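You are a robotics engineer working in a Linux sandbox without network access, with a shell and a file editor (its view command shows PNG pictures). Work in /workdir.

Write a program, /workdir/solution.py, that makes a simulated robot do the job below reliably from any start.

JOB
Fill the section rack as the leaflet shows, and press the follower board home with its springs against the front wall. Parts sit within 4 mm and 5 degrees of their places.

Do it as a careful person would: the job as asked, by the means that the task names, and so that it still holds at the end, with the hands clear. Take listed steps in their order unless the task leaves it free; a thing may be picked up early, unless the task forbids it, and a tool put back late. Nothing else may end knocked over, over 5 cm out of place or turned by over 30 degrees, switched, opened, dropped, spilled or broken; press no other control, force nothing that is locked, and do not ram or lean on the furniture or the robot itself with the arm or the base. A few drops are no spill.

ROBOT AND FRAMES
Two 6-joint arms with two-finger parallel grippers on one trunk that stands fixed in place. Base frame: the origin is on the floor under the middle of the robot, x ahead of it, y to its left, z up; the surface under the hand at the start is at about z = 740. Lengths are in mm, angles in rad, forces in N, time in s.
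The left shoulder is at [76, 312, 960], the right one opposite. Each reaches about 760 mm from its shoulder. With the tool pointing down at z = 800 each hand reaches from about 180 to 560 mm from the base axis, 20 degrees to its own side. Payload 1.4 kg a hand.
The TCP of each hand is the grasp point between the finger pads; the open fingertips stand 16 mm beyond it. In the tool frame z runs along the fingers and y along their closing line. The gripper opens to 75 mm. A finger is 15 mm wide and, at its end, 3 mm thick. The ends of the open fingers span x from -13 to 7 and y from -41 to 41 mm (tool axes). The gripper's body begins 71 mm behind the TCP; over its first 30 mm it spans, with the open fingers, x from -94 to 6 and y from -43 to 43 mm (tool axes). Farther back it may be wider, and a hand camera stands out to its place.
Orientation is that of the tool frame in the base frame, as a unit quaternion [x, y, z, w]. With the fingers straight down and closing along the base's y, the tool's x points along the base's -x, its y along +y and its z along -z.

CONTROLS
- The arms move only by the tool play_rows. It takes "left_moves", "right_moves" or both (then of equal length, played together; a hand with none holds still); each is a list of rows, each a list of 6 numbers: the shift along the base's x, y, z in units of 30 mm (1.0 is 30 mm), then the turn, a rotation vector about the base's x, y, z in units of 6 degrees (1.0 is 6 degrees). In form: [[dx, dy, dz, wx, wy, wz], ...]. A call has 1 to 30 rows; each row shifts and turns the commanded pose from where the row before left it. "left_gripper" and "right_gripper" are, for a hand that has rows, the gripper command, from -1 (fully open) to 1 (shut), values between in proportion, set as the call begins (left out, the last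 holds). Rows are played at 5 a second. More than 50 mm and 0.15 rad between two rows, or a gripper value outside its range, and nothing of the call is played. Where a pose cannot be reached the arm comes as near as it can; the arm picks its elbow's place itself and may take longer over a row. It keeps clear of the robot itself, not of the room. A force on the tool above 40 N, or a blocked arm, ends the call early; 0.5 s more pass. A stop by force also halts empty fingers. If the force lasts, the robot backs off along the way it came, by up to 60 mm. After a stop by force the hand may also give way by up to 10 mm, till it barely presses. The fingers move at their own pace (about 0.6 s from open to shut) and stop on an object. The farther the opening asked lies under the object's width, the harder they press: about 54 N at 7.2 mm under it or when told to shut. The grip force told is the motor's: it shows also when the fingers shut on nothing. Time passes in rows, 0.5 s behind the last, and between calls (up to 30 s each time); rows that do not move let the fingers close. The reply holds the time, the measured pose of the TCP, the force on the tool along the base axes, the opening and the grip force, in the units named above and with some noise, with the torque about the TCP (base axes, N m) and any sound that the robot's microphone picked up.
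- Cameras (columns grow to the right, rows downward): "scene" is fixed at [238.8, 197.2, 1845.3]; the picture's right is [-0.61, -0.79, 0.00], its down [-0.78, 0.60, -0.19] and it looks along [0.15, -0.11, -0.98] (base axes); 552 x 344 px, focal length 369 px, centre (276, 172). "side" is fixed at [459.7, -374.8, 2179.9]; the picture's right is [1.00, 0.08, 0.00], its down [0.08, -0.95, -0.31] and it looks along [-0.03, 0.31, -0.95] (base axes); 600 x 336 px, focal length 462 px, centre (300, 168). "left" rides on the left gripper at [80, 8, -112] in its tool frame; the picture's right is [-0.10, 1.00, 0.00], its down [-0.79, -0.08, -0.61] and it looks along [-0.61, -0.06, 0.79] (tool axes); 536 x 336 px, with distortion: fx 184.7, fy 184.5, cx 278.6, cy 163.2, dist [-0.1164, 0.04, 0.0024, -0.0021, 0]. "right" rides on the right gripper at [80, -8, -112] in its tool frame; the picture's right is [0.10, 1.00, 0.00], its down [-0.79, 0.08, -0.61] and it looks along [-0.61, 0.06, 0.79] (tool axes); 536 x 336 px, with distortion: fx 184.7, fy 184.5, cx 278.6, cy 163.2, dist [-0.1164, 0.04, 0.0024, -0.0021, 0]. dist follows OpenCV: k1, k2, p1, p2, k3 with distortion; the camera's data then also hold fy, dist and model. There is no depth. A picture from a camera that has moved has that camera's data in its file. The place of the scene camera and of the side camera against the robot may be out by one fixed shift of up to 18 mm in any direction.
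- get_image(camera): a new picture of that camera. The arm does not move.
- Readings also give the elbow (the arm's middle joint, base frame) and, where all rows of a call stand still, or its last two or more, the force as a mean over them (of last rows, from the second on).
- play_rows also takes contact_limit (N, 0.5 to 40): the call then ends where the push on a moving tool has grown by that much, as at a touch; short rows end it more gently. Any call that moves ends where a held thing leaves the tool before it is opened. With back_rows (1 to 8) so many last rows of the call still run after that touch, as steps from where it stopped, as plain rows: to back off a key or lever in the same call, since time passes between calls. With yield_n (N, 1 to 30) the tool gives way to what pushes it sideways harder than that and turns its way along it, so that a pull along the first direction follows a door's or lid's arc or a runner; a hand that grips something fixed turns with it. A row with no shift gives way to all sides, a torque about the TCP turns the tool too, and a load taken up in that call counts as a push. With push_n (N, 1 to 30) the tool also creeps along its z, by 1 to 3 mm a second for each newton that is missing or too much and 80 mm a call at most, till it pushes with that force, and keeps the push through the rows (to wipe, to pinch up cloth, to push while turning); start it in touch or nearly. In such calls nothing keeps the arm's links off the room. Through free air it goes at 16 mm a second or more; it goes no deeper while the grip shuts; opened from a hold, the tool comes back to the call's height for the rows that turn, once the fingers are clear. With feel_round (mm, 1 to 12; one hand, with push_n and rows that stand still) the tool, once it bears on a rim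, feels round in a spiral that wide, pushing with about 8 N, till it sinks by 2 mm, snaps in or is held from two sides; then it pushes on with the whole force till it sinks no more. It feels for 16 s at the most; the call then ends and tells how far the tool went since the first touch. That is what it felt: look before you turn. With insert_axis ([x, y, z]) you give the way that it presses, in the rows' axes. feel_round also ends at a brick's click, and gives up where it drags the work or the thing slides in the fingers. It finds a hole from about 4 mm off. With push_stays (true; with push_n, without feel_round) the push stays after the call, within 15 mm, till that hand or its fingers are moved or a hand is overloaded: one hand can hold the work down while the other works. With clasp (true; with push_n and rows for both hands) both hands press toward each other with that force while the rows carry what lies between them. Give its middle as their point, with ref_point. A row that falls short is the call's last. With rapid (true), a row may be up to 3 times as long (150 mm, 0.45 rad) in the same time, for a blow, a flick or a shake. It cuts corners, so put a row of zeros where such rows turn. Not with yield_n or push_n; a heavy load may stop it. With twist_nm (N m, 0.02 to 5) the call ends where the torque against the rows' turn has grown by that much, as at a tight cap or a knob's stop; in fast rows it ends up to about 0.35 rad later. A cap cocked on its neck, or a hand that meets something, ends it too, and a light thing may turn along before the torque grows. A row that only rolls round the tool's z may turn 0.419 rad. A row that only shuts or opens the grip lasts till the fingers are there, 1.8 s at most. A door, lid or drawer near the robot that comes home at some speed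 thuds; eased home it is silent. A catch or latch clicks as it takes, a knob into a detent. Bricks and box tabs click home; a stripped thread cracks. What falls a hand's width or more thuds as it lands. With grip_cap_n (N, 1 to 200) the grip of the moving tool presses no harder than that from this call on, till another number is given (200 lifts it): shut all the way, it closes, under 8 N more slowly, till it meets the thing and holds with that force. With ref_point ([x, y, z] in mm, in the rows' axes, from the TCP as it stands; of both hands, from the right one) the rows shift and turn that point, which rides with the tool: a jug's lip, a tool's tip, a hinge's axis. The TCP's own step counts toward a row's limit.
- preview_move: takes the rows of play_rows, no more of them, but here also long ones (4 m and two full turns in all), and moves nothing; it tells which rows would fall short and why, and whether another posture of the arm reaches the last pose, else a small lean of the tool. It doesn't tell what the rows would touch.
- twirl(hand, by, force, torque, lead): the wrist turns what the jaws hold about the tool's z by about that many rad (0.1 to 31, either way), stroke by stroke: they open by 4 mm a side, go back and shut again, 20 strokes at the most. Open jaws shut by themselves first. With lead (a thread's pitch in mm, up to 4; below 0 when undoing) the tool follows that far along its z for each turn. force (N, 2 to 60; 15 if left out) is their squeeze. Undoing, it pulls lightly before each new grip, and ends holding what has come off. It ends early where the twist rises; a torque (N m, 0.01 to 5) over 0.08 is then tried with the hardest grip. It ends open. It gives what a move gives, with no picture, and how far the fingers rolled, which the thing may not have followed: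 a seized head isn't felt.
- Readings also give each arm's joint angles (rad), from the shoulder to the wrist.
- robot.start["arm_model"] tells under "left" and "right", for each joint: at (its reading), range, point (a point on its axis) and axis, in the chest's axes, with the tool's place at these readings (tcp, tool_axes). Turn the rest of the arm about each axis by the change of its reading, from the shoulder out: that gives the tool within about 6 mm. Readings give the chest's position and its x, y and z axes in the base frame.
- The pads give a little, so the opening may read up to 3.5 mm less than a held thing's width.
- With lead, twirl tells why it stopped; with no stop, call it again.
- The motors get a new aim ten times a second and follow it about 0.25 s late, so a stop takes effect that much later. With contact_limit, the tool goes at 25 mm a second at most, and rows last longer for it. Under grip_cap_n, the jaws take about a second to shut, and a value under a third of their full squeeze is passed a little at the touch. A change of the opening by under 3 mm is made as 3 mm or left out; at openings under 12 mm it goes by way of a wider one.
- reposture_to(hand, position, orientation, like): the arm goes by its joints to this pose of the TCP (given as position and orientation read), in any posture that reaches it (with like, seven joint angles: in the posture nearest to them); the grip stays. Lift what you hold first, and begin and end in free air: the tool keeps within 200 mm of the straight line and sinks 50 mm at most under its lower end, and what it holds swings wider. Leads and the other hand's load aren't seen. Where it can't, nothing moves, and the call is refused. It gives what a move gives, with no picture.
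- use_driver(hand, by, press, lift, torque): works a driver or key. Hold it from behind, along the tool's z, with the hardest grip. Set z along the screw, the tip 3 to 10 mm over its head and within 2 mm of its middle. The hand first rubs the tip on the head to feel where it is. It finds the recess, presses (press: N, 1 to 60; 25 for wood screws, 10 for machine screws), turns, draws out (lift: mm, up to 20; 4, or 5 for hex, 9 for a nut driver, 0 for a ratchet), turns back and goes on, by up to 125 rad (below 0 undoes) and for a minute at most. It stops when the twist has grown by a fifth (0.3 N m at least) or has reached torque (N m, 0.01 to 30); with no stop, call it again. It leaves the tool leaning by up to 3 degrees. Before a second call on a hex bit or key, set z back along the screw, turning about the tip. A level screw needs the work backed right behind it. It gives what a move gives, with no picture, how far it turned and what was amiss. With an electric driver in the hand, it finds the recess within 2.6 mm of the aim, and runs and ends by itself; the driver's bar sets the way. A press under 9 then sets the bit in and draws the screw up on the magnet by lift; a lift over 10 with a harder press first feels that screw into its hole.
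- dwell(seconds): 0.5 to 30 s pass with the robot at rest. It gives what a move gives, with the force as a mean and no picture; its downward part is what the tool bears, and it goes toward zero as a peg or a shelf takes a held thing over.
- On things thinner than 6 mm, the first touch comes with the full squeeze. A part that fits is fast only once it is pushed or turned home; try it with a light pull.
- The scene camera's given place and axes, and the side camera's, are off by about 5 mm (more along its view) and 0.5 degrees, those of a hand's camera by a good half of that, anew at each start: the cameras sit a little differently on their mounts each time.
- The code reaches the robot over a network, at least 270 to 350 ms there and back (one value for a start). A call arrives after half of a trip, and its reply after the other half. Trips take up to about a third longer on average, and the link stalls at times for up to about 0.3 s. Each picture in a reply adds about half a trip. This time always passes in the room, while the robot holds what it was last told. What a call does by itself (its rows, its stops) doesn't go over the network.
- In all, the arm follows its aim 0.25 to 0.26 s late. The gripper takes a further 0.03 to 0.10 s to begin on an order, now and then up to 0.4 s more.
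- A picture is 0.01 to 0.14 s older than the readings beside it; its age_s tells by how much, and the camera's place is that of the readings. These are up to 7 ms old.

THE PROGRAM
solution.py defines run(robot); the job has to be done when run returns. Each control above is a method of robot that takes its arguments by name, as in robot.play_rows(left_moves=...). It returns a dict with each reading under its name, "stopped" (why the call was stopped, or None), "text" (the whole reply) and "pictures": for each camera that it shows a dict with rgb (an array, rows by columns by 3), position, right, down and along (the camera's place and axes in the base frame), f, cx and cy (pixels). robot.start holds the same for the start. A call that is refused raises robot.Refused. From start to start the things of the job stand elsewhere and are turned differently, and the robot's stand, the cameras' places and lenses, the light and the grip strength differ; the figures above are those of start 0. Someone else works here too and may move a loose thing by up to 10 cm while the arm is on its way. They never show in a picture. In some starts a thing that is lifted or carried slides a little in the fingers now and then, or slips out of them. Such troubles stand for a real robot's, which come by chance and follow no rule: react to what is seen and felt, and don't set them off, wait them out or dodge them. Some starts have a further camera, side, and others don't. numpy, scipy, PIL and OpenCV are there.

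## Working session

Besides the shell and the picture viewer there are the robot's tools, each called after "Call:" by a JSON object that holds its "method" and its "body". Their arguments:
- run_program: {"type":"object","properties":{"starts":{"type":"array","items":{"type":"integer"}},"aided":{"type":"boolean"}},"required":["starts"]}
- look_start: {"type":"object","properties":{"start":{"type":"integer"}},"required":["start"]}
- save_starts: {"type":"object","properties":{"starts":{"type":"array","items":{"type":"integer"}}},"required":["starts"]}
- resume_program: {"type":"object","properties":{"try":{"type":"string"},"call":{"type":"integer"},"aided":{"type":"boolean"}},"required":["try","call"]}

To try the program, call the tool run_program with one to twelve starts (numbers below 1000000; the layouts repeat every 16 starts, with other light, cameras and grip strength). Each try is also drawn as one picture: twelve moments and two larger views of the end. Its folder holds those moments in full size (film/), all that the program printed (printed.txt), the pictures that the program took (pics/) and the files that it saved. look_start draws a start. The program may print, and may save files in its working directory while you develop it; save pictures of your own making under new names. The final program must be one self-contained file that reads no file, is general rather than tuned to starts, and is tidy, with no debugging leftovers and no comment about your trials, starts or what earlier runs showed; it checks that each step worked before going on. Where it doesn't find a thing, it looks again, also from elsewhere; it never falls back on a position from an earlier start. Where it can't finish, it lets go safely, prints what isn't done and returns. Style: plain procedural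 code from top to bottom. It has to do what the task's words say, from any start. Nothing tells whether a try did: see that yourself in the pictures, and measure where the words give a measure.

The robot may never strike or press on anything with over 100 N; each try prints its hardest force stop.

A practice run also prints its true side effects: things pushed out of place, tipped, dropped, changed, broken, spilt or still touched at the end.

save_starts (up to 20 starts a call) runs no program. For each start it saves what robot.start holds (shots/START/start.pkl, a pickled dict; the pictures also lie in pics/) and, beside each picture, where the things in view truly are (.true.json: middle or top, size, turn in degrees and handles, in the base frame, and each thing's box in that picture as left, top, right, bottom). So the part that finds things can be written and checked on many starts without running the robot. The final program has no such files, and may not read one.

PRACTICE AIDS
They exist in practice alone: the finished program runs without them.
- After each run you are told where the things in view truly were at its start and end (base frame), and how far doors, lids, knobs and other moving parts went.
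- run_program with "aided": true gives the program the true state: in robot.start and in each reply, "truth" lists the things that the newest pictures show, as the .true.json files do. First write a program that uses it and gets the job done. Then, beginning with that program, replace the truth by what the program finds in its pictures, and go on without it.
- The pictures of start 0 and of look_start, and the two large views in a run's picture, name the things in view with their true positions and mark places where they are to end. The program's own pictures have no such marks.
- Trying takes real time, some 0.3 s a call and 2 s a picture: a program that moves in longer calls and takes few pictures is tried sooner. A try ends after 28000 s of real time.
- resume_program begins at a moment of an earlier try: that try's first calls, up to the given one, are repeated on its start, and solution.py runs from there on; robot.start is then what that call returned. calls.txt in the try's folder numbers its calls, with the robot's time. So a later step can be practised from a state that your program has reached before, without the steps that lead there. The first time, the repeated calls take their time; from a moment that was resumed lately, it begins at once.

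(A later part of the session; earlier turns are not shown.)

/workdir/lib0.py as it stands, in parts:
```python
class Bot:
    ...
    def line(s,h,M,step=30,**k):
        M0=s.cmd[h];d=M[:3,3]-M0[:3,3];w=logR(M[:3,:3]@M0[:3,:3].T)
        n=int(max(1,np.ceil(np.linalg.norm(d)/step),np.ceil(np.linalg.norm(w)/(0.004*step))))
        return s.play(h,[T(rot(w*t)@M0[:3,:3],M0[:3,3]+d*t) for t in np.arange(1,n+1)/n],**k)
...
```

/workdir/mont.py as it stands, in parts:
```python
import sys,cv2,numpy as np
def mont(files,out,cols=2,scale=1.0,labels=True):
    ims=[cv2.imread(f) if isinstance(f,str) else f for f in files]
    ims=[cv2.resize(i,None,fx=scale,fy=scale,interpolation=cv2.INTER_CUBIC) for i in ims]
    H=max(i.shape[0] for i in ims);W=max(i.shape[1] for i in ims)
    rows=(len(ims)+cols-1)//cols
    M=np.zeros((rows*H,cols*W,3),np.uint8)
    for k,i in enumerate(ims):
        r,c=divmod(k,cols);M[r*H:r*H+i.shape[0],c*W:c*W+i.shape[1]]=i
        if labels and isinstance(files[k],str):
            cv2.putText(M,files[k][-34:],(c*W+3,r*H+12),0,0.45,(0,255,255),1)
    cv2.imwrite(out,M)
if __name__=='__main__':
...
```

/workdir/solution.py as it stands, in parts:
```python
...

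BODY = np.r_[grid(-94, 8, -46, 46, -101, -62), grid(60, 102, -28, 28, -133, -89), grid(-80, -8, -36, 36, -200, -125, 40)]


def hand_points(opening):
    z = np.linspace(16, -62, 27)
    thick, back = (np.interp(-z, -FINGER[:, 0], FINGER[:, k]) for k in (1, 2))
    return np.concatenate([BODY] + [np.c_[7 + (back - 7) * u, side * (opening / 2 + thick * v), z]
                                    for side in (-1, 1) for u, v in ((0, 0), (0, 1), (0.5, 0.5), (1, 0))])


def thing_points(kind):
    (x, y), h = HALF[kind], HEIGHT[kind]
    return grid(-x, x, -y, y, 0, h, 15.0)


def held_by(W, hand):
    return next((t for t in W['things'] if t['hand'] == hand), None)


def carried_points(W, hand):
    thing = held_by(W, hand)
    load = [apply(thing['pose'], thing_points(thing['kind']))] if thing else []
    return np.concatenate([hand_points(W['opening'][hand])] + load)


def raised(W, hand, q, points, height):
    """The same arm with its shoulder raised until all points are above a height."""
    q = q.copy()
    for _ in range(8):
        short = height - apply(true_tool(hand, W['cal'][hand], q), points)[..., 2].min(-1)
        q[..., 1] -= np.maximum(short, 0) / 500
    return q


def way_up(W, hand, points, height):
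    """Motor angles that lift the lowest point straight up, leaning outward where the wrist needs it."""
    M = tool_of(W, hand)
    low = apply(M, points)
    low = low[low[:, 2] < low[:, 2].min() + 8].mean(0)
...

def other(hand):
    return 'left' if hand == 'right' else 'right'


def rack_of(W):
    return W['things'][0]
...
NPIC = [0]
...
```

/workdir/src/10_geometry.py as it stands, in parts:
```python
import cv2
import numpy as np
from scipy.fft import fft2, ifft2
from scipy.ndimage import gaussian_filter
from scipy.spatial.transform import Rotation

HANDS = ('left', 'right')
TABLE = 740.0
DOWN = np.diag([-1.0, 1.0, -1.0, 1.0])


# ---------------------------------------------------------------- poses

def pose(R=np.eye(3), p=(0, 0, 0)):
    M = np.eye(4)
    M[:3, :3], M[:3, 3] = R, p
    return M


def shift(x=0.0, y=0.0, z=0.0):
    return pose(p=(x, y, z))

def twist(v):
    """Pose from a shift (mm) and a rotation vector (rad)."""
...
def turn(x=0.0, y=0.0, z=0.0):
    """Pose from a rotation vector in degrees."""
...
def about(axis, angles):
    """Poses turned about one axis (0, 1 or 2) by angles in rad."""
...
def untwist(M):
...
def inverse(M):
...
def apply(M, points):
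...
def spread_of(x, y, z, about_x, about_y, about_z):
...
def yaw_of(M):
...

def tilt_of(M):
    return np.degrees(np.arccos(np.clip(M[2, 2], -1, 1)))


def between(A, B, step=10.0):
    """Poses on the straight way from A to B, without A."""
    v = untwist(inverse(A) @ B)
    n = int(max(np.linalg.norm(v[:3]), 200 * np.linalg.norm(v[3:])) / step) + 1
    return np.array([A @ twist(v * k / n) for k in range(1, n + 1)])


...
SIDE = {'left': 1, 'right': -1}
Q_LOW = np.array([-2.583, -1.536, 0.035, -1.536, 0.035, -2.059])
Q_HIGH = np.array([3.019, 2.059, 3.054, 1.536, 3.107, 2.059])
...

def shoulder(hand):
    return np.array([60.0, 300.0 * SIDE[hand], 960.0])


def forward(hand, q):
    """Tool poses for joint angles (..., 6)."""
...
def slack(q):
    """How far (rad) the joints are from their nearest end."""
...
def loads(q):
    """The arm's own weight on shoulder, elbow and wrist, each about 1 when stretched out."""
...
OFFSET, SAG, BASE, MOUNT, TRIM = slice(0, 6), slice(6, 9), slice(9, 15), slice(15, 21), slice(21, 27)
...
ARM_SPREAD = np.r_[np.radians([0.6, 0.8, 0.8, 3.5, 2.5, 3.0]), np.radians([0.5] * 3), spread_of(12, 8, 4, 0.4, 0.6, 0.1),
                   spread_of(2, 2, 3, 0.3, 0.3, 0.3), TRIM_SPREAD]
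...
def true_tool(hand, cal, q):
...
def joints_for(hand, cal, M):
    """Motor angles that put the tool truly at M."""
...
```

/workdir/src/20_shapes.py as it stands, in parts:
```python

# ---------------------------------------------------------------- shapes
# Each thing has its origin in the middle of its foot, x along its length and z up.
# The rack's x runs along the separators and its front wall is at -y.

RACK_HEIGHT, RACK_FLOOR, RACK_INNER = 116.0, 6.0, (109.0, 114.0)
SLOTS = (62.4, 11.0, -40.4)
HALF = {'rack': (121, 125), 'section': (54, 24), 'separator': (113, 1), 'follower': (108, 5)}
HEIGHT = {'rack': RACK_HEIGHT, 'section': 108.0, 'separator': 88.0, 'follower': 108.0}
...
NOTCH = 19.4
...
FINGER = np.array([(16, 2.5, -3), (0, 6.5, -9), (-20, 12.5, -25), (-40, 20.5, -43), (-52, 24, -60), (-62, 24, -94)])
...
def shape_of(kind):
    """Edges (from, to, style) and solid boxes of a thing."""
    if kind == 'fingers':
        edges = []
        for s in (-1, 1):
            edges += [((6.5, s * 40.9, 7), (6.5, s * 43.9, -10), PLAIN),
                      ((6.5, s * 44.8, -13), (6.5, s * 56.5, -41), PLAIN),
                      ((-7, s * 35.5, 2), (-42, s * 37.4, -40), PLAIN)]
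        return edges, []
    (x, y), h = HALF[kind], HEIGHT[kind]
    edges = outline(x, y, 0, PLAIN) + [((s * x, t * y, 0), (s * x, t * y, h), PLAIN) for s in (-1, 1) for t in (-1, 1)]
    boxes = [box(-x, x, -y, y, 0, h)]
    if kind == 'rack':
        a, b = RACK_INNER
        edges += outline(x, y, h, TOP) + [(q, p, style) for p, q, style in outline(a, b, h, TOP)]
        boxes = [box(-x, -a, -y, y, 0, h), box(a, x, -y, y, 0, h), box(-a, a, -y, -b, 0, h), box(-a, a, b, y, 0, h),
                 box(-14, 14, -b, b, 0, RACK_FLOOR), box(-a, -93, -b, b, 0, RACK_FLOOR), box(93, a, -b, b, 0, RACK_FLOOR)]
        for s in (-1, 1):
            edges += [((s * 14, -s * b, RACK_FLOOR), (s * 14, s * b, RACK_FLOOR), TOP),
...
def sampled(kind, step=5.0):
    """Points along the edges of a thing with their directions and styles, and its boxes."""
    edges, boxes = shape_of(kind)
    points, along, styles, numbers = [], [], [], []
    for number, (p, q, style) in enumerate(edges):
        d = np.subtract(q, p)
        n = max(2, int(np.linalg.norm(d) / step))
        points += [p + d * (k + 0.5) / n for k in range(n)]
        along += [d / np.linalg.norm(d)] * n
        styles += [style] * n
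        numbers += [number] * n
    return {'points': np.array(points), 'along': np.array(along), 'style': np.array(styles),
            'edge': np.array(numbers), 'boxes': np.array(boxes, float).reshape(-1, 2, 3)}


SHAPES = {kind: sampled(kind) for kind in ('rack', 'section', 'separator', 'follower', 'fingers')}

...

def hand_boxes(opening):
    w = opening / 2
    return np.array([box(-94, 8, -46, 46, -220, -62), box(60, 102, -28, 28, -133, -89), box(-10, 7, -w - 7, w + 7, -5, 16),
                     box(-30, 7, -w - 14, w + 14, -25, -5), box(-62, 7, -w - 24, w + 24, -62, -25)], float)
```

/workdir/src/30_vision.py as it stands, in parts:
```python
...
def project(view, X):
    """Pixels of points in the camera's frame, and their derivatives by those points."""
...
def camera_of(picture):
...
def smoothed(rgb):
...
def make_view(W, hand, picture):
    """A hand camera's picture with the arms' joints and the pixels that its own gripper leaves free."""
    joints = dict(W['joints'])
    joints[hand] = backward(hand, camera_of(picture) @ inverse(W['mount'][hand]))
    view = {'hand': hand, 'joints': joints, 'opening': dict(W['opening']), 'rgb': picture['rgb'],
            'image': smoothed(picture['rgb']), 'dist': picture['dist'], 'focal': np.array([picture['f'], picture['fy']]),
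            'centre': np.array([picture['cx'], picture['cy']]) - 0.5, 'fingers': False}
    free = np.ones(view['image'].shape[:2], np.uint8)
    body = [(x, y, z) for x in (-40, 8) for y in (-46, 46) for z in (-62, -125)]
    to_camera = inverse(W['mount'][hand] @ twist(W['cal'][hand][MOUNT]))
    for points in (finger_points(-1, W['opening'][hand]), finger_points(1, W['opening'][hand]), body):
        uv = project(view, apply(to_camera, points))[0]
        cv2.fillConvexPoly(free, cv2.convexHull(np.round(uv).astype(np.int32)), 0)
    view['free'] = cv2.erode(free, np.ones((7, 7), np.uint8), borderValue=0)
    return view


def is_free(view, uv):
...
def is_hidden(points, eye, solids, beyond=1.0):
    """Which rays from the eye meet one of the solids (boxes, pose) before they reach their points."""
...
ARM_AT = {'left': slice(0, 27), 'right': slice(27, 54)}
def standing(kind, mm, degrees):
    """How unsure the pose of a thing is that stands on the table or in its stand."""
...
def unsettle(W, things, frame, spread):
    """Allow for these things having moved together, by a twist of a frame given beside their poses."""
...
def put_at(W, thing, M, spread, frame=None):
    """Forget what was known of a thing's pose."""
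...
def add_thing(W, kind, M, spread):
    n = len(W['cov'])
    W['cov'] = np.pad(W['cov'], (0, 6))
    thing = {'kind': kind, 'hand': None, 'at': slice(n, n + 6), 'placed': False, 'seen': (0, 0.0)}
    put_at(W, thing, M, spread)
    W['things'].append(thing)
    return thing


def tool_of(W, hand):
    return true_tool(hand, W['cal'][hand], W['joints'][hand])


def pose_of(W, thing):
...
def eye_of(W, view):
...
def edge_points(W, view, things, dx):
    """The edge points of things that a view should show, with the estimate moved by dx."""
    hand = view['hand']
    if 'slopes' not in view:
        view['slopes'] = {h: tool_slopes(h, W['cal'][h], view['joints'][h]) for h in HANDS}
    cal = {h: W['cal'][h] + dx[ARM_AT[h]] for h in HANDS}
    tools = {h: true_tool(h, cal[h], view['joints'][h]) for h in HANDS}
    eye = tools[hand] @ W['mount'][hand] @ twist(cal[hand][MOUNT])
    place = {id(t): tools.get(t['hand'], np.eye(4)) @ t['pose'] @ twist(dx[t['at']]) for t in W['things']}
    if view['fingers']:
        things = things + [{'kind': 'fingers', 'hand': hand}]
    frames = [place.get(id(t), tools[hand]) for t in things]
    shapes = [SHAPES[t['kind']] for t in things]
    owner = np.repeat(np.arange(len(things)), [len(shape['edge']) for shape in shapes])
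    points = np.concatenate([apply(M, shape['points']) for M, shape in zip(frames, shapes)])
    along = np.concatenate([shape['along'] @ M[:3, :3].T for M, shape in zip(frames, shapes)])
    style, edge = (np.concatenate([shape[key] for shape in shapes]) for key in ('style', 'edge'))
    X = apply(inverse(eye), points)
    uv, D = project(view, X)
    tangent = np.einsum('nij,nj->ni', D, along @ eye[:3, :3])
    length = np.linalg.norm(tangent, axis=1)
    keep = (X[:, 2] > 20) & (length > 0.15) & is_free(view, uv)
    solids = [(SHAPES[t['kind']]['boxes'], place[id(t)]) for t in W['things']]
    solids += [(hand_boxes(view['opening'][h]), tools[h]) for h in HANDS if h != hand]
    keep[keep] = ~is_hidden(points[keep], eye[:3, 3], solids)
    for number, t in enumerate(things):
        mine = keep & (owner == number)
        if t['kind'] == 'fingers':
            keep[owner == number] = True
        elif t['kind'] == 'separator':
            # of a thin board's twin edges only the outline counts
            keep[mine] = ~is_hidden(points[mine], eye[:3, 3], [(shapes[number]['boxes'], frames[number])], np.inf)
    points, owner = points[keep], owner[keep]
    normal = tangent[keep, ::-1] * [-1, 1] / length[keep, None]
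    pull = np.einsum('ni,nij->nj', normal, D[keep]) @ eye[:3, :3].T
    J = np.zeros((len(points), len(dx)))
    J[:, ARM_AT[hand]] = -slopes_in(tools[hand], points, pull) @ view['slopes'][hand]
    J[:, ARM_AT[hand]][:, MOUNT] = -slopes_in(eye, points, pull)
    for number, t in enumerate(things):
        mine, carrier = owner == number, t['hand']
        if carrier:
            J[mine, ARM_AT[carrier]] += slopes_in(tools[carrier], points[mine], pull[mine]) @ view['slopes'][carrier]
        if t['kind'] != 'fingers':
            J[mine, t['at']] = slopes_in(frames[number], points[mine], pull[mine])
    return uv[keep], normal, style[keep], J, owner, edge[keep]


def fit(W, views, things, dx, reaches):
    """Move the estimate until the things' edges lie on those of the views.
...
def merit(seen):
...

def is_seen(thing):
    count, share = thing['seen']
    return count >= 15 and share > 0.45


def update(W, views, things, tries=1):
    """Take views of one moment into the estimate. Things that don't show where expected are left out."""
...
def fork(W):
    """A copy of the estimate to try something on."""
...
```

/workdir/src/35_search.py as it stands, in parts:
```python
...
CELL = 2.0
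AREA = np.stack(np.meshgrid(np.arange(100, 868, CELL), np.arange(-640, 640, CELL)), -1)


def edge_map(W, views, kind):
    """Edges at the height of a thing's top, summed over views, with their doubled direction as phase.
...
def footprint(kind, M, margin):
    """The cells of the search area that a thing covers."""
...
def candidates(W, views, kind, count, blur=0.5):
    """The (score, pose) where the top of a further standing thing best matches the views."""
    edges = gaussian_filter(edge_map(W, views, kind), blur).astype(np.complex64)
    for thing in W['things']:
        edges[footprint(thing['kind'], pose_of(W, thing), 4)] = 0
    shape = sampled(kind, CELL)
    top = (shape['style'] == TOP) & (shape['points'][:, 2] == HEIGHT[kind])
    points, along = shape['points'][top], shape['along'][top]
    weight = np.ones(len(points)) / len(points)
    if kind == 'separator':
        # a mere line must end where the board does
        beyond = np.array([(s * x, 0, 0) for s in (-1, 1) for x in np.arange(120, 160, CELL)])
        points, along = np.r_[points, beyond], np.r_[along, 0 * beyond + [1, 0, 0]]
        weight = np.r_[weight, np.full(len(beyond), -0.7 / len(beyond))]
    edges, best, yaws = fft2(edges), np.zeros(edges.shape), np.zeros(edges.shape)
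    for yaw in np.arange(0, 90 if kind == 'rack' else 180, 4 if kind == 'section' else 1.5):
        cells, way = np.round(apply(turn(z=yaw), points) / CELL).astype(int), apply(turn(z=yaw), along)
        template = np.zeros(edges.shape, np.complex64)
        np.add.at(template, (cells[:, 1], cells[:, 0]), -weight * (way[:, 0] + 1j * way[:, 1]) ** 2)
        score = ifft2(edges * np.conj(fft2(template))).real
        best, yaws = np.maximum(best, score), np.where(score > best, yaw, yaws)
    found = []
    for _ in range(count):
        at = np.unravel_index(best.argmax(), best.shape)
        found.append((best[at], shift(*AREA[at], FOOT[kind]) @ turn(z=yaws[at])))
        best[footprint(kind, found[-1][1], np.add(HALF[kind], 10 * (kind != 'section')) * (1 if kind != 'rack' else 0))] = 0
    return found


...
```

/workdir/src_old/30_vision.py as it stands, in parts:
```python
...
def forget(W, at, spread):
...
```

View /workdir/v/layouts.png

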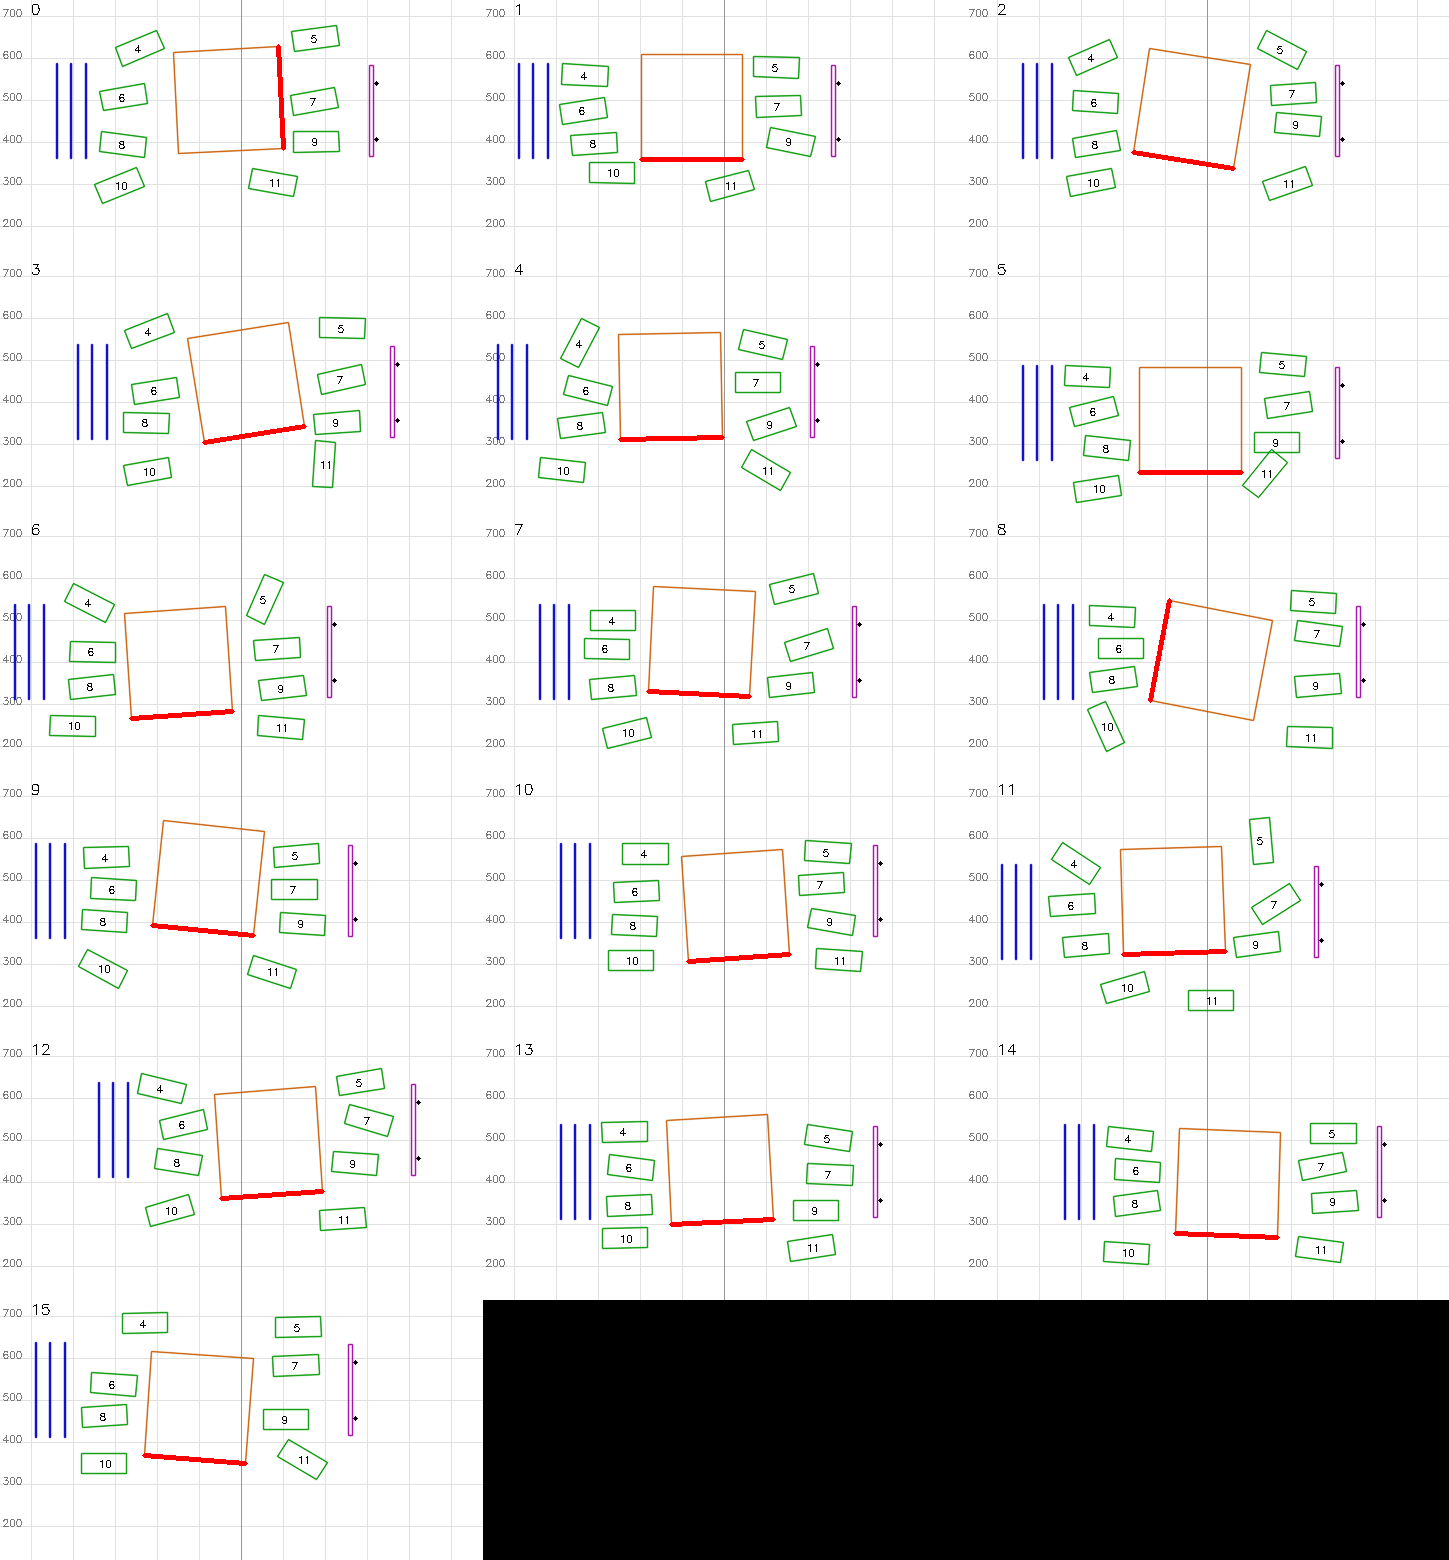

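```bash
cd /workdir; rm -rf src_v2; cp -r src src_v2
python3 - <<'EOF'
import re
s=open('src/10_geometry.py').read()
s=s.replace('''from scipy.ndimage import gaussian_filter
''','''from scipy.ndimage import gaussian_filter
from scipy.spatial import cKDTree
''')
s=s.replace('''DOWN = np.diag([-1.0, 1.0, -1.0, 1.0])

''','''DOWN = np.diag([-1.0, 1.0, -1.0, 1.0])


class Trouble(Exception):
    """A step has not worked out."""


def need(condition, otherwise):
    if not condition:
        raise Trouble(otherwise)

''')
s=s.replace('''def between(A, B''','''def upright(M, z):
    return shift(M[0, 3], M[1, 3], z) @ turn(z=yaw_of(M))


def grid(x0, x1, y0, y1, z0, z1, step=20.0):
    axes = [np.linspace(a, b, int(np.ceil((b - a) / step)) + 1) for a, b in ((x0, x1), (y0, y1), (z0, z1))]
    return np.stack(np.meshgrid(*axes), -1).reshape(-1, 3)


def between(A, B''')
s=s.replace('''def tilt_of(M):
    return np.degrees(np.arccos(np.clip(M[2, 2], -1, 1)))


''','')
s=s.replace('''def shoulder(hand):''','''def other(hand):
    return HANDS[hand == 'left']


def shoulder(hand):''')
open('src/10_geometry.py','w').write(s)

s=open('src/20_shapes.py').read()
s=s.replace('''
# ---------------------------------------------------------------- shapes''','''

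# ---------------------------------------------------------------- shapes''')
s=s.replace('''# The rack's x runs along the separators and its front wall is at -y.
''','''# The rack's x runs along the separators and its front wall is at -y. The follower's springs are at its -y.
''')
a=s.index("    if kind == 'fingers':"); b=s.index("    (x, y), h = HALF[kind], HEIGHT[kind]\n    edges = outline")
s=s[:a]+s[b:]
s=s.replace("for kind in ('rack', 'section', 'separator', 'follower', 'fingers')}","for kind in HALF}")
s=s.replace("'boxes': np.array(boxes, float).reshape(-1, 2, 3)}","'boxes': np.array(boxes, float)}")
s=s.replace('''


def hand_boxes''','''

def hand_boxes''')
s+='''

BODY = np.r_[grid(-94, 8, -46, 46, -101, -62), grid(60, 102, -28, 28, -133, -89), grid(-80, -8, -36, 36, -200, -125, 40)]


def hand_points(opening):
    z = np.linspace(16, -62, 27)
    thick, back = (np.interp(-z, -FINGER[:, 0], FINGER[:, k]) for k in (1, 2))
    return np.concatenate([BODY] + [np.c_[7 + (back - 7) * u, side * (opening / 2 + thick * v), z]
                                    for side in (-1, 1) for u, v in ((0, 0), (0, 1), (0.5, 0.5), (1, 0))])


def thing_points(kind):
    (x, y), h = HALF[kind], HEIGHT[kind]
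    return grid(-x, x, -y, y, 0, h, 15.0)


def foot_points(kind):
    x, y = HALF[kind]
    return grid(-x, x, -y, y, 0, 0, 15.0)


def clearance(points, solids):
    """Least distance of points (..., n, 3) from the table and from solids (kind, pose); below 0 inside."""
    least = points[..., 2].min(-1) - TABLE
    for kind, M in solids:
        local = apply(inverse(M), points)
        for low, high in SHAPES[kind]['boxes']:
            out = np.abs(local - (low + high) / 2) - (high - low) / 2
            least = np.minimum(least, (np.linalg.norm(np.maximum(out, 0), axis=-1) + np.minimum(out.max(-1), 0)).min(-1))
    return least


def gap(points, kind, M):
    """Least level distance of points (..., n, 3) from the ground that a thing covers."""
    out = np.abs(apply(inverse(M), points)[..., :2]) - HALF[kind]
    return np.linalg.norm(np.maximum(out, 0), axis=-1).min(-1)
'''
open('src/20_shapes.py','w').write(s)

s=open('src/30_vision.py').read()
s=s.replace(''', 'fingers': False}''','}')
s=s.replace('''    if view['fingers']:
        things = things + [{'kind': 'fingers', 'hand': hand}]
    frames = [place.get(id(t), tools[hand]) for t in things]
''','''    frames = [poses[id(t)] for t in things]
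''')
s=s.replace("    place = {id(t): tools","    poses = {id(t): tools").replace("['boxes'], place[id(t)])","['boxes'], poses[id(t)])")
s=s.replace('''        mine = keep & (owner == number)
        if t['kind'] == 'fingers':
            keep[owner == number] = True
        elif t['kind'] == 'separator':
            # of a thin board's twin edges only the outline counts
''','''        if t['kind'] == 'separator':
            # of a thin board's twin edges only the outline counts
            mine = keep & (owner == number)
''')
s=s.replace('''        if t['kind'] != 'fingers':
            J[mine, t['at']] =''','''        J[mine, t['at']] =''')
s=s.replace("thing = {'kind': kind, 'hand': None, 'at': slice(n, n + 6), 'placed': False, 'seen': (0, 0.0)}","thing = {'at': slice(n, n + 6), 'kind': kind, 'hand': None, 'place': None, 'seen': (0, 0.0)}")
s=s.replace('''def tool_of(W, hand):''','''def forget(W, things):
    kept = [t for t in W['things'] if t not in things]
    at = np.r_[tuple(ARM_AT.values()) + tuple(t['at'] for t in kept)]
    W['things'], W['cov'] = kept, W['cov'][np.ix_(at, at)]
    for number, thing in enumerate(kept):
        thing['at'] = slice(54 + 6 * number, 60 + 6 * number)


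def rack_of(W):
    return W['things'][0]


def held_by(W, hand):
    return next((t for t in W['things'] if t['hand'] == hand), None)


def placed(W):
    return [t for t in W['things'] if t['place'] is not None]


def loose(W):
    return [t for t in W['things'][1:] if t['place'] is None and not t['hand']]


def moved_to(W, thing, M, spread):
    """Note that a standing thing is now at about M. The rack takes its parts along."""
    things = [thing] + placed(W) * (thing['kind'] == 'rack')
    motion = M @ inverse(thing['pose'])
    for t in things:
        t['pose'] = motion @ t['pose']
    unsettle(W, things, M, spread)


def tool_of(W, hand):''')
s=s.replace('''def is_seen(thing):
    count, share = thing['seen']
    return count >= 15 and share > 0.45
''','''def is_seen(thing, least=0.45):
    count, share = thing['seen']
    return count >= 15 and share > least
''')
open('src/30_vision.py','w').write(s)

s=open('src/35_search.py').read()
a=s.index("        best[footprint(kind, found[-1][1]")
s=s[:a]+'''        best[footprint(kind, found[-1][1], APART[kind])] = 0
    return found


def faced_right(W, views, M):
    """The rack's pose or that turned half round, whichever has the slots where the views show them."""
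    results = []
    for angle in (0, 180):
        trial = fork(W)
        rack = add_thing(trial, 'rack', M @ turn(z=angle), standing('rack', 1, 0.3))
        dx, _, seen = fit(trial, views, [rack], np.zeros(len(trial['cov'])), (8, 5, 3, 2.5, 2))
        results.append((merit(seen), angle))
    return max(results)[1]


def find_rack(W, views):
    """Find the rack with cameras that are still far off, and calibrate them on it."""
    seeds = []
    for view in views:
        for _, M in candidates(W, [view], 'rack', 2, 2.0):
            for angle in (0, 90):
                trial = fork(W)
                rack = add_thing(trial, 'rack', M @ turn(z=angle), standing('rack', 40, 5))
                seeds.append((update(trial, [view], [rack]), view, trial))
    _, first, trial = max(seeds, key=lambda seed: seed[0])
    rack, shown = rack_of(trial), set()
    rest = [view for view in views if view is not first]
    rest.sort(key=lambda view: (view['hand'] != first['hand'], -len(edge_points(trial, view, [rack], 0 * trial['cov'][0])[0])))
    for view in rest:
        if update(trial, [view], [rack], 6 if view['hand'] in shown else 24) > 100:
            shown.add(view['hand'])
    if len(shown) < 2:
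        return False
    half_turn = turn(z=faced_right(dict(trial, things=[]), views, rack['pose']))
    put_at(trial, rack, rack['pose'] @ half_turn, standing('rack', 1, 0.3))
    W.update(trial)
    return True


def shown_in(W, views, things):
    """Take views one by one into the estimate, and tell which things any of them shows well."""
    shown = []
    for view in views:
        update(W, [view], things, 2)
        shown += [t for t in things if is_seen(t, 0.6) and t not in shown]
    return shown


def find_rack_again(W, views):
    """Look for the rack at its last place and then all over the table. It may have parts in it."""
    rack = rack_of(W)
    for M in [rack['pose']] + [M for _, M in candidates(dict(W, things=[]), views, 'rack', 3, 1.5)]:
        trial = fork(W)
        M = M @ turn(z=90 * round(yaw_of(inverse(M) @ rack['pose']) / 90))
        moved_to(trial, rack_of(trial), M, standing('rack', 4, 2))
        dx, _, seen = fit(trial, views, [rack_of(trial)], np.zeros(len(W['cov'])), (10, 7, 5, 3, 2.5, 2))
        if seen[0][1] > 0.55:
            moved_to(W, rack, M @ twist(dx[rack['at']]), standing('rack', 2, 1))
            return True
    return False


def spring_sign(W, views, M):
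    """How clearly the views show two dark springs on the -y face of a follower at M; below 0 on a plain face."""
    springs = apply(M, [(x, -13, z) for x in (-66, 66) for z in (55, 65, 75)])
    board = apply(M, [(x, -5.5, z) for x in (-25, 25) for z in (55, 65, 75)])
    solids = [(SHAPES[t['kind']]['boxes'], t['pose']) for t in W['things']]
    ratios = []
    for view in views:
        eye = eye_of(W, view)
        if apply(inverse(M), [eye[:3, 3]])[0, 1] < -60:
            red, shown = [], True
            for points in (springs, board):
                X = apply(inverse(eye), points)
                uv = project(view, X)[0].astype(np.float32)
                red.append(cv2.remap(view['image'], uv[None, :, 0], uv[None, :, 1], cv2.INTER_LINEAR)[0, :, 0])
                shown = shown & (X[:, 2] > 20) & is_free(view, uv) & ~is_hidden(points, eye[:3, 3], solids)
            ratios += list((red[0] / (red[1] + 1))[shown])
    return 0.8 - np.median(ratios) if len(ratios) > 3 else 0.0


def find_parts(W, views):
    """Find anew all parts that aren't in the rack. Returns whether none is missing."""
    forget(W, loose(W))
    for kind, least in (('section', 0.42), ('follower', 0.45), ('separator', 0.3)):
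        missing = COUNT[kind] - sum(t['kind'] == kind for t in W['things'])
        found = [M for score, M in candidates(W, views, kind, missing) if score > least] if missing else []
        if kind == 'follower':
            found = [max(M, M @ turn(z=180), key=lambda N: spring_sign(W, views, N)) for M in found]
        things = [add_thing(W, kind, M, standing(kind, 4, 2)) for M in found]
        if things and kind != 'separator':
            shown_in(W, views, things)
    return len(W['things']) > sum(COUNT.values())
'''
s=s.replace('''AREA = np.stack(np.meshgrid(np.arange(100, 868, CELL), np.arange(-640, 640, CELL)), -1)
''','''AREA = np.stack(np.meshgrid(np.arange(100, 868, CELL), np.arange(-640, 640, CELL)), -1)
COUNT = {'separator': 3, 'section': 8, 'follower': 1}
APART = {'rack': (0, 0), 'section': (54, 24), 'separator': (123, 11), 'follower': (118, 15)}
''')
open('src/35_search.py','w').write(s)
EOF
cat > src/40_motion.py <<'EOF'


# ---------------------------------------------------------------- moving
# A joint moves only once its command leads it by a friction band. Each move adds that lead, and
# learns from where the joint came to rest.

BAND = np.radians([0.45, 0.75, 0.55, 0.8, 0.7, 0.8])
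BAND_PER_LOAD = np.radians([0.8, 0.6, 0.0])
SCATTER = np.radians([0.07, 0.14, 0.17, 0.17, 0.1, 0.1])
JOINT_SETS = [[j for j in range(6) if bits >> j & 1] for bits in range(1, 64)]
TIP_MARKS = np.array([(40, 0, 10), (-40, 0, 10), (0, 0, -30)], float)


def read(W, reply):
    """Take in a reply. The coarse joint readings are sharpened by the fine reading of the tool's place."""
    W['reading'] = reply
    for hand in HANDS:
        q = np.delete(reply[hand + '_joint angles'], 2)
        places = forward(hand, q + np.eye(7, 6, -1) * 1e-4)[:, :3, 3]
        J = (places[1:] - places[0]).T / 1e-4
        W['joints'][hand] = q + J.T @ np.linalg.solve(J @ J.T + 1e4 * np.eye(3), reply[hand + '_position'] - places[0])
        W['opening'][hand] = reply[hand + '_gripper_width']


def new_world(robot):
    W = {'robot': robot, 'joints': {}, 'opening': {}, 'things': [], 'random': np.random.default_rng(0),
         'cal': {hand: np.zeros(len(ARM_SPREAD)) for hand in HANDS}, 'cov': np.diag(np.tile(ARM_SPREAD, 2) ** 2),
         'lead': {hand: np.zeros((2, 6)) for hand in HANDS}}
    for cal in W['cal'].values():
        cal[SAG], cal[BASE] = np.radians([0.4, -0.1, 0.6]), spread_of(0, 0, 0, 0, -0.5, 0)
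    read(W, robot.start)
    W['trimmed_at'] = dict(W['joints'])
    W['command'] = {hand: forward(hand, W['joints'][hand]) for hand in HANDS}
    W['mount'] = {hand: inverse(W['command'][hand]) @ camera_of(robot.start['pictures'][hand]) for hand in HANDS}
    return W


def lead_for(W, hand, q, way):
    """What to add to the command of joints that go up (1), down (-1) or are to rest (0)."""
    band = BAND.copy()
    band[1:4] += BAND_PER_LOAD * np.abs(loads(q))
    down, up = W['lead'][hand]
    return way * band + np.where(way > 0, up, np.where(way < 0, down, (up + down) / 2))


def play(W, hand, commands):
    """Send joint commands as rows."""
    rows, last = [], W['command'][hand]
    for M in forward(hand, np.clip(commands, Q_LOW + 0.004, Q_HIGH - 0.004)):
        for step in between(last, M, 29.0 if np.linalg.norm(M[:3, 3] - last[:3, 3]) < 49 else 25.0):
            # the robot takes rows to 0.1 mm and 0.0001 rad
            moved = np.round(step[:3, 3] - last[:3, 3], 1)
            turned = np.round(untwist(step @ inverse(last))[3:], 4)
            rows.append(np.r_[moved / 30, np.degrees(turned) / 6].tolist())
            last = pose(twist(np.r_[0, 0, 0, turned])[:3, :3] @ last[:3, :3], last[:3, 3] + moved)
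    for first in range(0, len(rows), 30):
        reply = W['robot'].play_rows(**{hand + '_moves': rows[first:first + 30]})
        read(W, reply)
        W['command'][hand] = forward(hand, W['joints'][hand])
        need(not reply['stopped'] and 'out of reach' not in reply['text'], f"the {hand} arm stopped short: {reply['stopped']}")
    W['command'][hand] = last


def follow(W, hand, path, learn=False):
    """Lead the joints along a path of motor angles, one row each."""
    held, way, commands = W['joints'][hand], np.zeros(6), []
    for q in path:
        moving = np.abs(q - held) > 0.0006
        way, held = np.where(moving, np.sign(q - held), way), np.where(moving, q, held)
        commands.append(q + lead_for(W, hand, q, way))
    goal = path[-1]
    play(W, hand, np.array(commands + [commands[-1]] * 3 + [goal + lead_for(W, hand, goal, np.zeros(6))]))
    if learn:
        W['lead'][hand] += 0.6 * np.clip(goal - W['joints'][hand], -0.01, 0.01) * [way < 0, way > 0]


def go_through(W, hand, tools, step=15.0, learn=False):
    """Take the tool in straight lines through poses."""
    tools = [tool_of(W, hand)] + tools
    path = joints_for(hand, W['cal'][hand], np.concatenate([between(A, B, step) for A, B in zip(tools, tools[1:])]))
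    need(slack(path).min() > -0.02, f'a pose is out of the {hand} arm\'s reach')
    follow(W, hand, path, learn)


def misses(M, goal, marks):
    """The ways (mm) that marks on the tool have to go from M to the goal; height counts half."""
    return (apply(goal, marks) - apply(M, marks)) * [1, 1, 0.5]


def error_to(W, hand, goal, marks=TIP_MARKS):
    return np.linalg.norm(misses(tool_of(W, hand), goal, marks), axis=1).max()


def nudge(W, hand, goal, marks):
    """Motor angles that bring the marks near the goal by moving few joints."""
    q, here = W['joints'][hand], tool_of(W, hand)
    miss = misses(here, goal, marks).ravel()
    J = misses(here, true_tool(hand, W['cal'][hand], q + np.eye(6) * 1e-4), marks).reshape(6, -1).T / 1e-4
    nudges = [(np.inf, q)]
    for joints in JOINT_SETS:
        dq = np.zeros(6)
        dq[joints] = np.linalg.solve(J[:, joints].T @ J[:, joints] + 400 * np.eye(len(joints)), J[:, joints].T @ miss)
        if slack(q + dq) > 0:
            nudges.append((((miss - J @ dq) ** 2).sum() + 0.3 * ((J * SCATTER)[:, joints] ** 2).sum(), q + dq))
    return min(nudges, key=lambda result: result[0])[1]


def settle(W, hand, goal, within, marks=TIP_MARKS):
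    """Bring marks on the tool to where they are at the goal, in free air."""
    for _ in range(10):
        error = error_to(W, hand, goal, marks)
        if error < within:
            return
        if error > 6:
            go_through(W, hand, [goal], learn=True)
        else:
            follow(W, hand, [nudge(W, hand, goal, marks)], learn=True)
    need(error_to(W, hand, goal, marks) < 5, f'the {hand} hand does not come to its goal')


def set_grip(W, hand, opening):
    read(W, W['robot'].play_rows(**{hand + '_moves': [[0] * 6] * 5, hand + '_gripper': max(-1.0, 1 - opening / 37.5)}))


def snap(W, hand):
    return make_view(W, hand, W['robot'].get_image(camera=hand)['pictures'][hand])
EOF
cat > src/50_paths.py <<'EOF'


# ---------------------------------------------------------------- ways through the air

CEILING = TABLE + RACK_HEIGHT
MARGIN = np.radians(2.5)


def carried_points(W, hand):
    thing = held_by(W, hand)
    load = [apply(thing['pose'], thing_points(thing['kind']))] if thing else []
    return np.concatenate([hand_points(W['opening'][hand])] + load)


def joint_steps(a, b, step=0.07):
    n = int(np.abs((b - a) * [1, 1, 0.8, 0.6, 0.6, 0.5]).max() / step) + 1
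    return a + (b - a) * np.arange(1, n + 1)[:, None] / n


def raised(W, hand, q, points, height):
    """The same arm with its shoulder raised until all points are above a height."""
    q = q.copy()
    for _ in range(8):
        short = height - apply(true_tool(hand, W['cal'][hand], q), points)[..., 2].min(-1)
        q[..., 1] -= np.maximum(short, 0) / 500
    return q


def way_up(W, hand, points, height):
    """Motor angles that lift the lowest point straight up, leaning outward where the wrist needs it."""
    M = tool_of(W, hand)
    low = apply(M, points)
    low = low[low[:, 2] < low[:, 2].min() + 8].mean(0)
    out = np.r_[low[:2] - shoulder(hand)[:2], 0]
    axis = np.cross(out / np.linalg.norm(out), [0, 0, 1])
    path, lean = [], 0.0
    while apply(M, points)[:, 2].min() < height:
        up = 12.0 * (len(path) + 1)
        for lean in np.arange(lean, 40):
            M = shift(*low + [0, 0, up]) @ turn(*axis * lean) @ shift(*-low) @ tool_of(W, hand)
            q = joints_for(hand, W['cal'][hand], M)
            if slack(q) > min(MARGIN, slack(W['joints'][hand])):
                break
        else:
            break
        path.append(q)
    return path


def is_in_reach(W, hand, M):
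    return slack(joints_for(hand, W['cal'][hand], M)) > 0


def travel(W, hand, M, floor=TABLE):
    """Take the hand, with what it holds, over everything on the table and down to M, but not below a floor."""
    need(is_in_reach(W, hand, M), f'a pose is out of the {hand} arm\'s reach')
    points = carried_points(W, hand)
    goal = raised(W, hand, joints_for(hand, W['cal'][hand], M), points, floor)
    path = way_up(W, hand, points, CEILING + 12)
    start = path[-1] if path else W['joints'][hand]
    over = raised(W, hand, np.r_[[start], joint_steps(start, goal)], points, CEILING + 32)
    path += list(joint_steps(start, over[0], 0.04)) + list(over) + [over[-1]] + list(joint_steps(over[-1], goal, 0.025))
    follow(W, hand, np.array(path))


def aim(W, hand, eye, target):
    """The tool's pose that has its camera at the eye and the target in the free part of the picture."""
    d = np.subtract(target, eye)
    M = turn(z=np.degrees(np.arctan2(d[1], d[0]))) @ turn(y=20 - np.degrees(np.arctan2(np.hypot(d[0], d[1]), -d[2]))) @ DOWN
    return shift(*(eye - apply(M, [W['mount'][hand][:3, 3]])[0])) @ M


def park(W, hand):
    s = SIDE[hand]
    travel(W, hand, aim(W, hand, (220, 380 * s, 1100), (420, 400 * s, 800)), CEILING + 32)


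def watch(W, hand, busy):
    """Take the idle hand to where its camera shows the rack from the side, clear of the other hand's poses."""
    middle = apply(rack_of(W)['pose'], [(0, 0, 130)])[0]
    room = cKDTree(apply(np.array(busy), carried_points(W, other(hand))).reshape(-1, 3))
    for aside in (220, 270, 320, 380, 450):
        goal = aim(W, hand, (max(middle[0] - 200, 190), middle[1] + aside * SIDE[hand], 1060), middle)
        if is_in_reach(W, hand, goal) and room.query(apply(goal, hand_points(75)))[0].min() > 50:
            if error_to(W, hand, goal) > 20:
                travel(W, hand, goal)
                set_grip(W, hand, 75)
            return
    park(W, hand)
EOF
cat > src/60_plan.py <<'EOF'


# ---------------------------------------------------------------- places and grasps

SEAT = {'section': RACK_FLOOR, 'separator': 16.0, 'follower': RACK_FLOOR}
SEPARATOR_TOP = SEAT['separator'] + HEIGHT['separator']
ROWS = (SLOTS[0] + 25.7, SLOTS[1] + 25.7, SLOTS[2] + 25.7, SLOTS[2] - 25.4)
COLUMNS = (-54.3, 54.3)
# The leaflet's order; the places of one step may be filled in any order.
STEPS = ([('separator', [shift(0, y, SEAT['separator'])]) for y in SLOTS]
         + [('section', [shift(x, y, SEAT['section']) for x in COLUMNS]) for y in ROWS]
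         + [('follower', [shift(0, -97.5, SEAT['follower'])])])
TIP = {'section': 4.0, 'separator': 4.0, 'follower': 2.5}


def pinch(x, y, z, heading, lean, tilt=0, depth=0):
    """The tool in a thing's frame, with its fingertips so deep past a point. It leans about its closing line."""
    return shift(x, y, z) @ turn(z=heading) @ turn(x=tilt) @ turn(y=lean) @ DOWN @ shift(z=depth - 16)


def grasp_set(width, drags, grasps):
    poses, costs = zip(*grasps)
    return {'width': width, 'drags': drags, 'poses': np.array(poses), 'costs': np.array(costs, float)}


def top_grasps(kind, width, depth, aside, tilts, span):
    """Grasps across a part's top edge that keep the fingers within a span of its middle."""
    grasps = []
    for heading, lean, tilt, along in product((0, 180), range(-35, 36, 5), tilts, (0, -0.5, 0.5, -1, 1)):
        M = pinch(along * aside, 0, HEIGHT[kind] - 1.5, heading, lean, tilt, depth + width / 2 * abs(np.sin(np.radians(tilt))))
        points = apply(M, hand_points(width))
        if np.abs(points[points[:, 2] < HEIGHT[kind], 0]).max() < span:
            grasps.append((M, (lean / 25) ** 2 + (tilt / 9) ** 2 + 0.7 * along ** 2))
    return grasp_set(width, False, grasps)


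LIFTS = {'section': top_grasps('section', 2 * NOTCH, 8, 15, (0, -5, 5, -10, 10), 36),
         'separator': top_grasps('separator', 2.0, 20, 50, (0,), 110),
         'follower': top_grasps('follower', 10.0, 12, 25, (0,), 55)}
# A section that is too far to be lifted is dragged by the front strip of a side wall, the rack by its rim.
DRAGS = {'section': grasp_set(3.0, True, [(turn(z=face) @ pinch(x, -16.5, 72, 90, -lean), 4 + (lean - 50) / 20)
                                          for face, x, lean in product((0, 180), (-52.5, 52.5), (50, 57, 64))]),
         'rack': grasp_set(11.5, True, [(turn(z=side) @ pinch(0, -out, RACK_HEIGHT, heading, lean, 0, 18), (lean / 20) ** 2)
                                        for (side, out), heading, lean in product(((0, 119.5), (90, 115), (180, 119.5), (270, 115)),
                                                                                  (0, 180), (0, -15, 15))])}


def posed(kind, place, x, y, height, tip_x=0.0, tip_y=0.0):
    """A pose beside a place in the rack, tipped about the rack's axes, with its lowest corner at a height."""
    M = turn(x=tip_x) @ turn(y=tip_y)
    low = apply(M, foot_points(kind))[:, 2].min()
    return shift(place[0, 3] + x, place[1, 3] + y, height - low) @ M @ pose(place[:3, :3])


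def low_end(rack, hand, place):
    """The sign of the rack's x at the end that goes in first: the one at a side wall, or else the nearer one."""
    return np.sign(place[0, 3] or apply(inverse(rack), [shoulder(hand)])[0, 0])


def arrival(rack, hand, kind, place):
    return posed(kind, place, 0, 0, RACK_HEIGHT + 14, 0, TIP[kind] * low_end(rack, hand, place))


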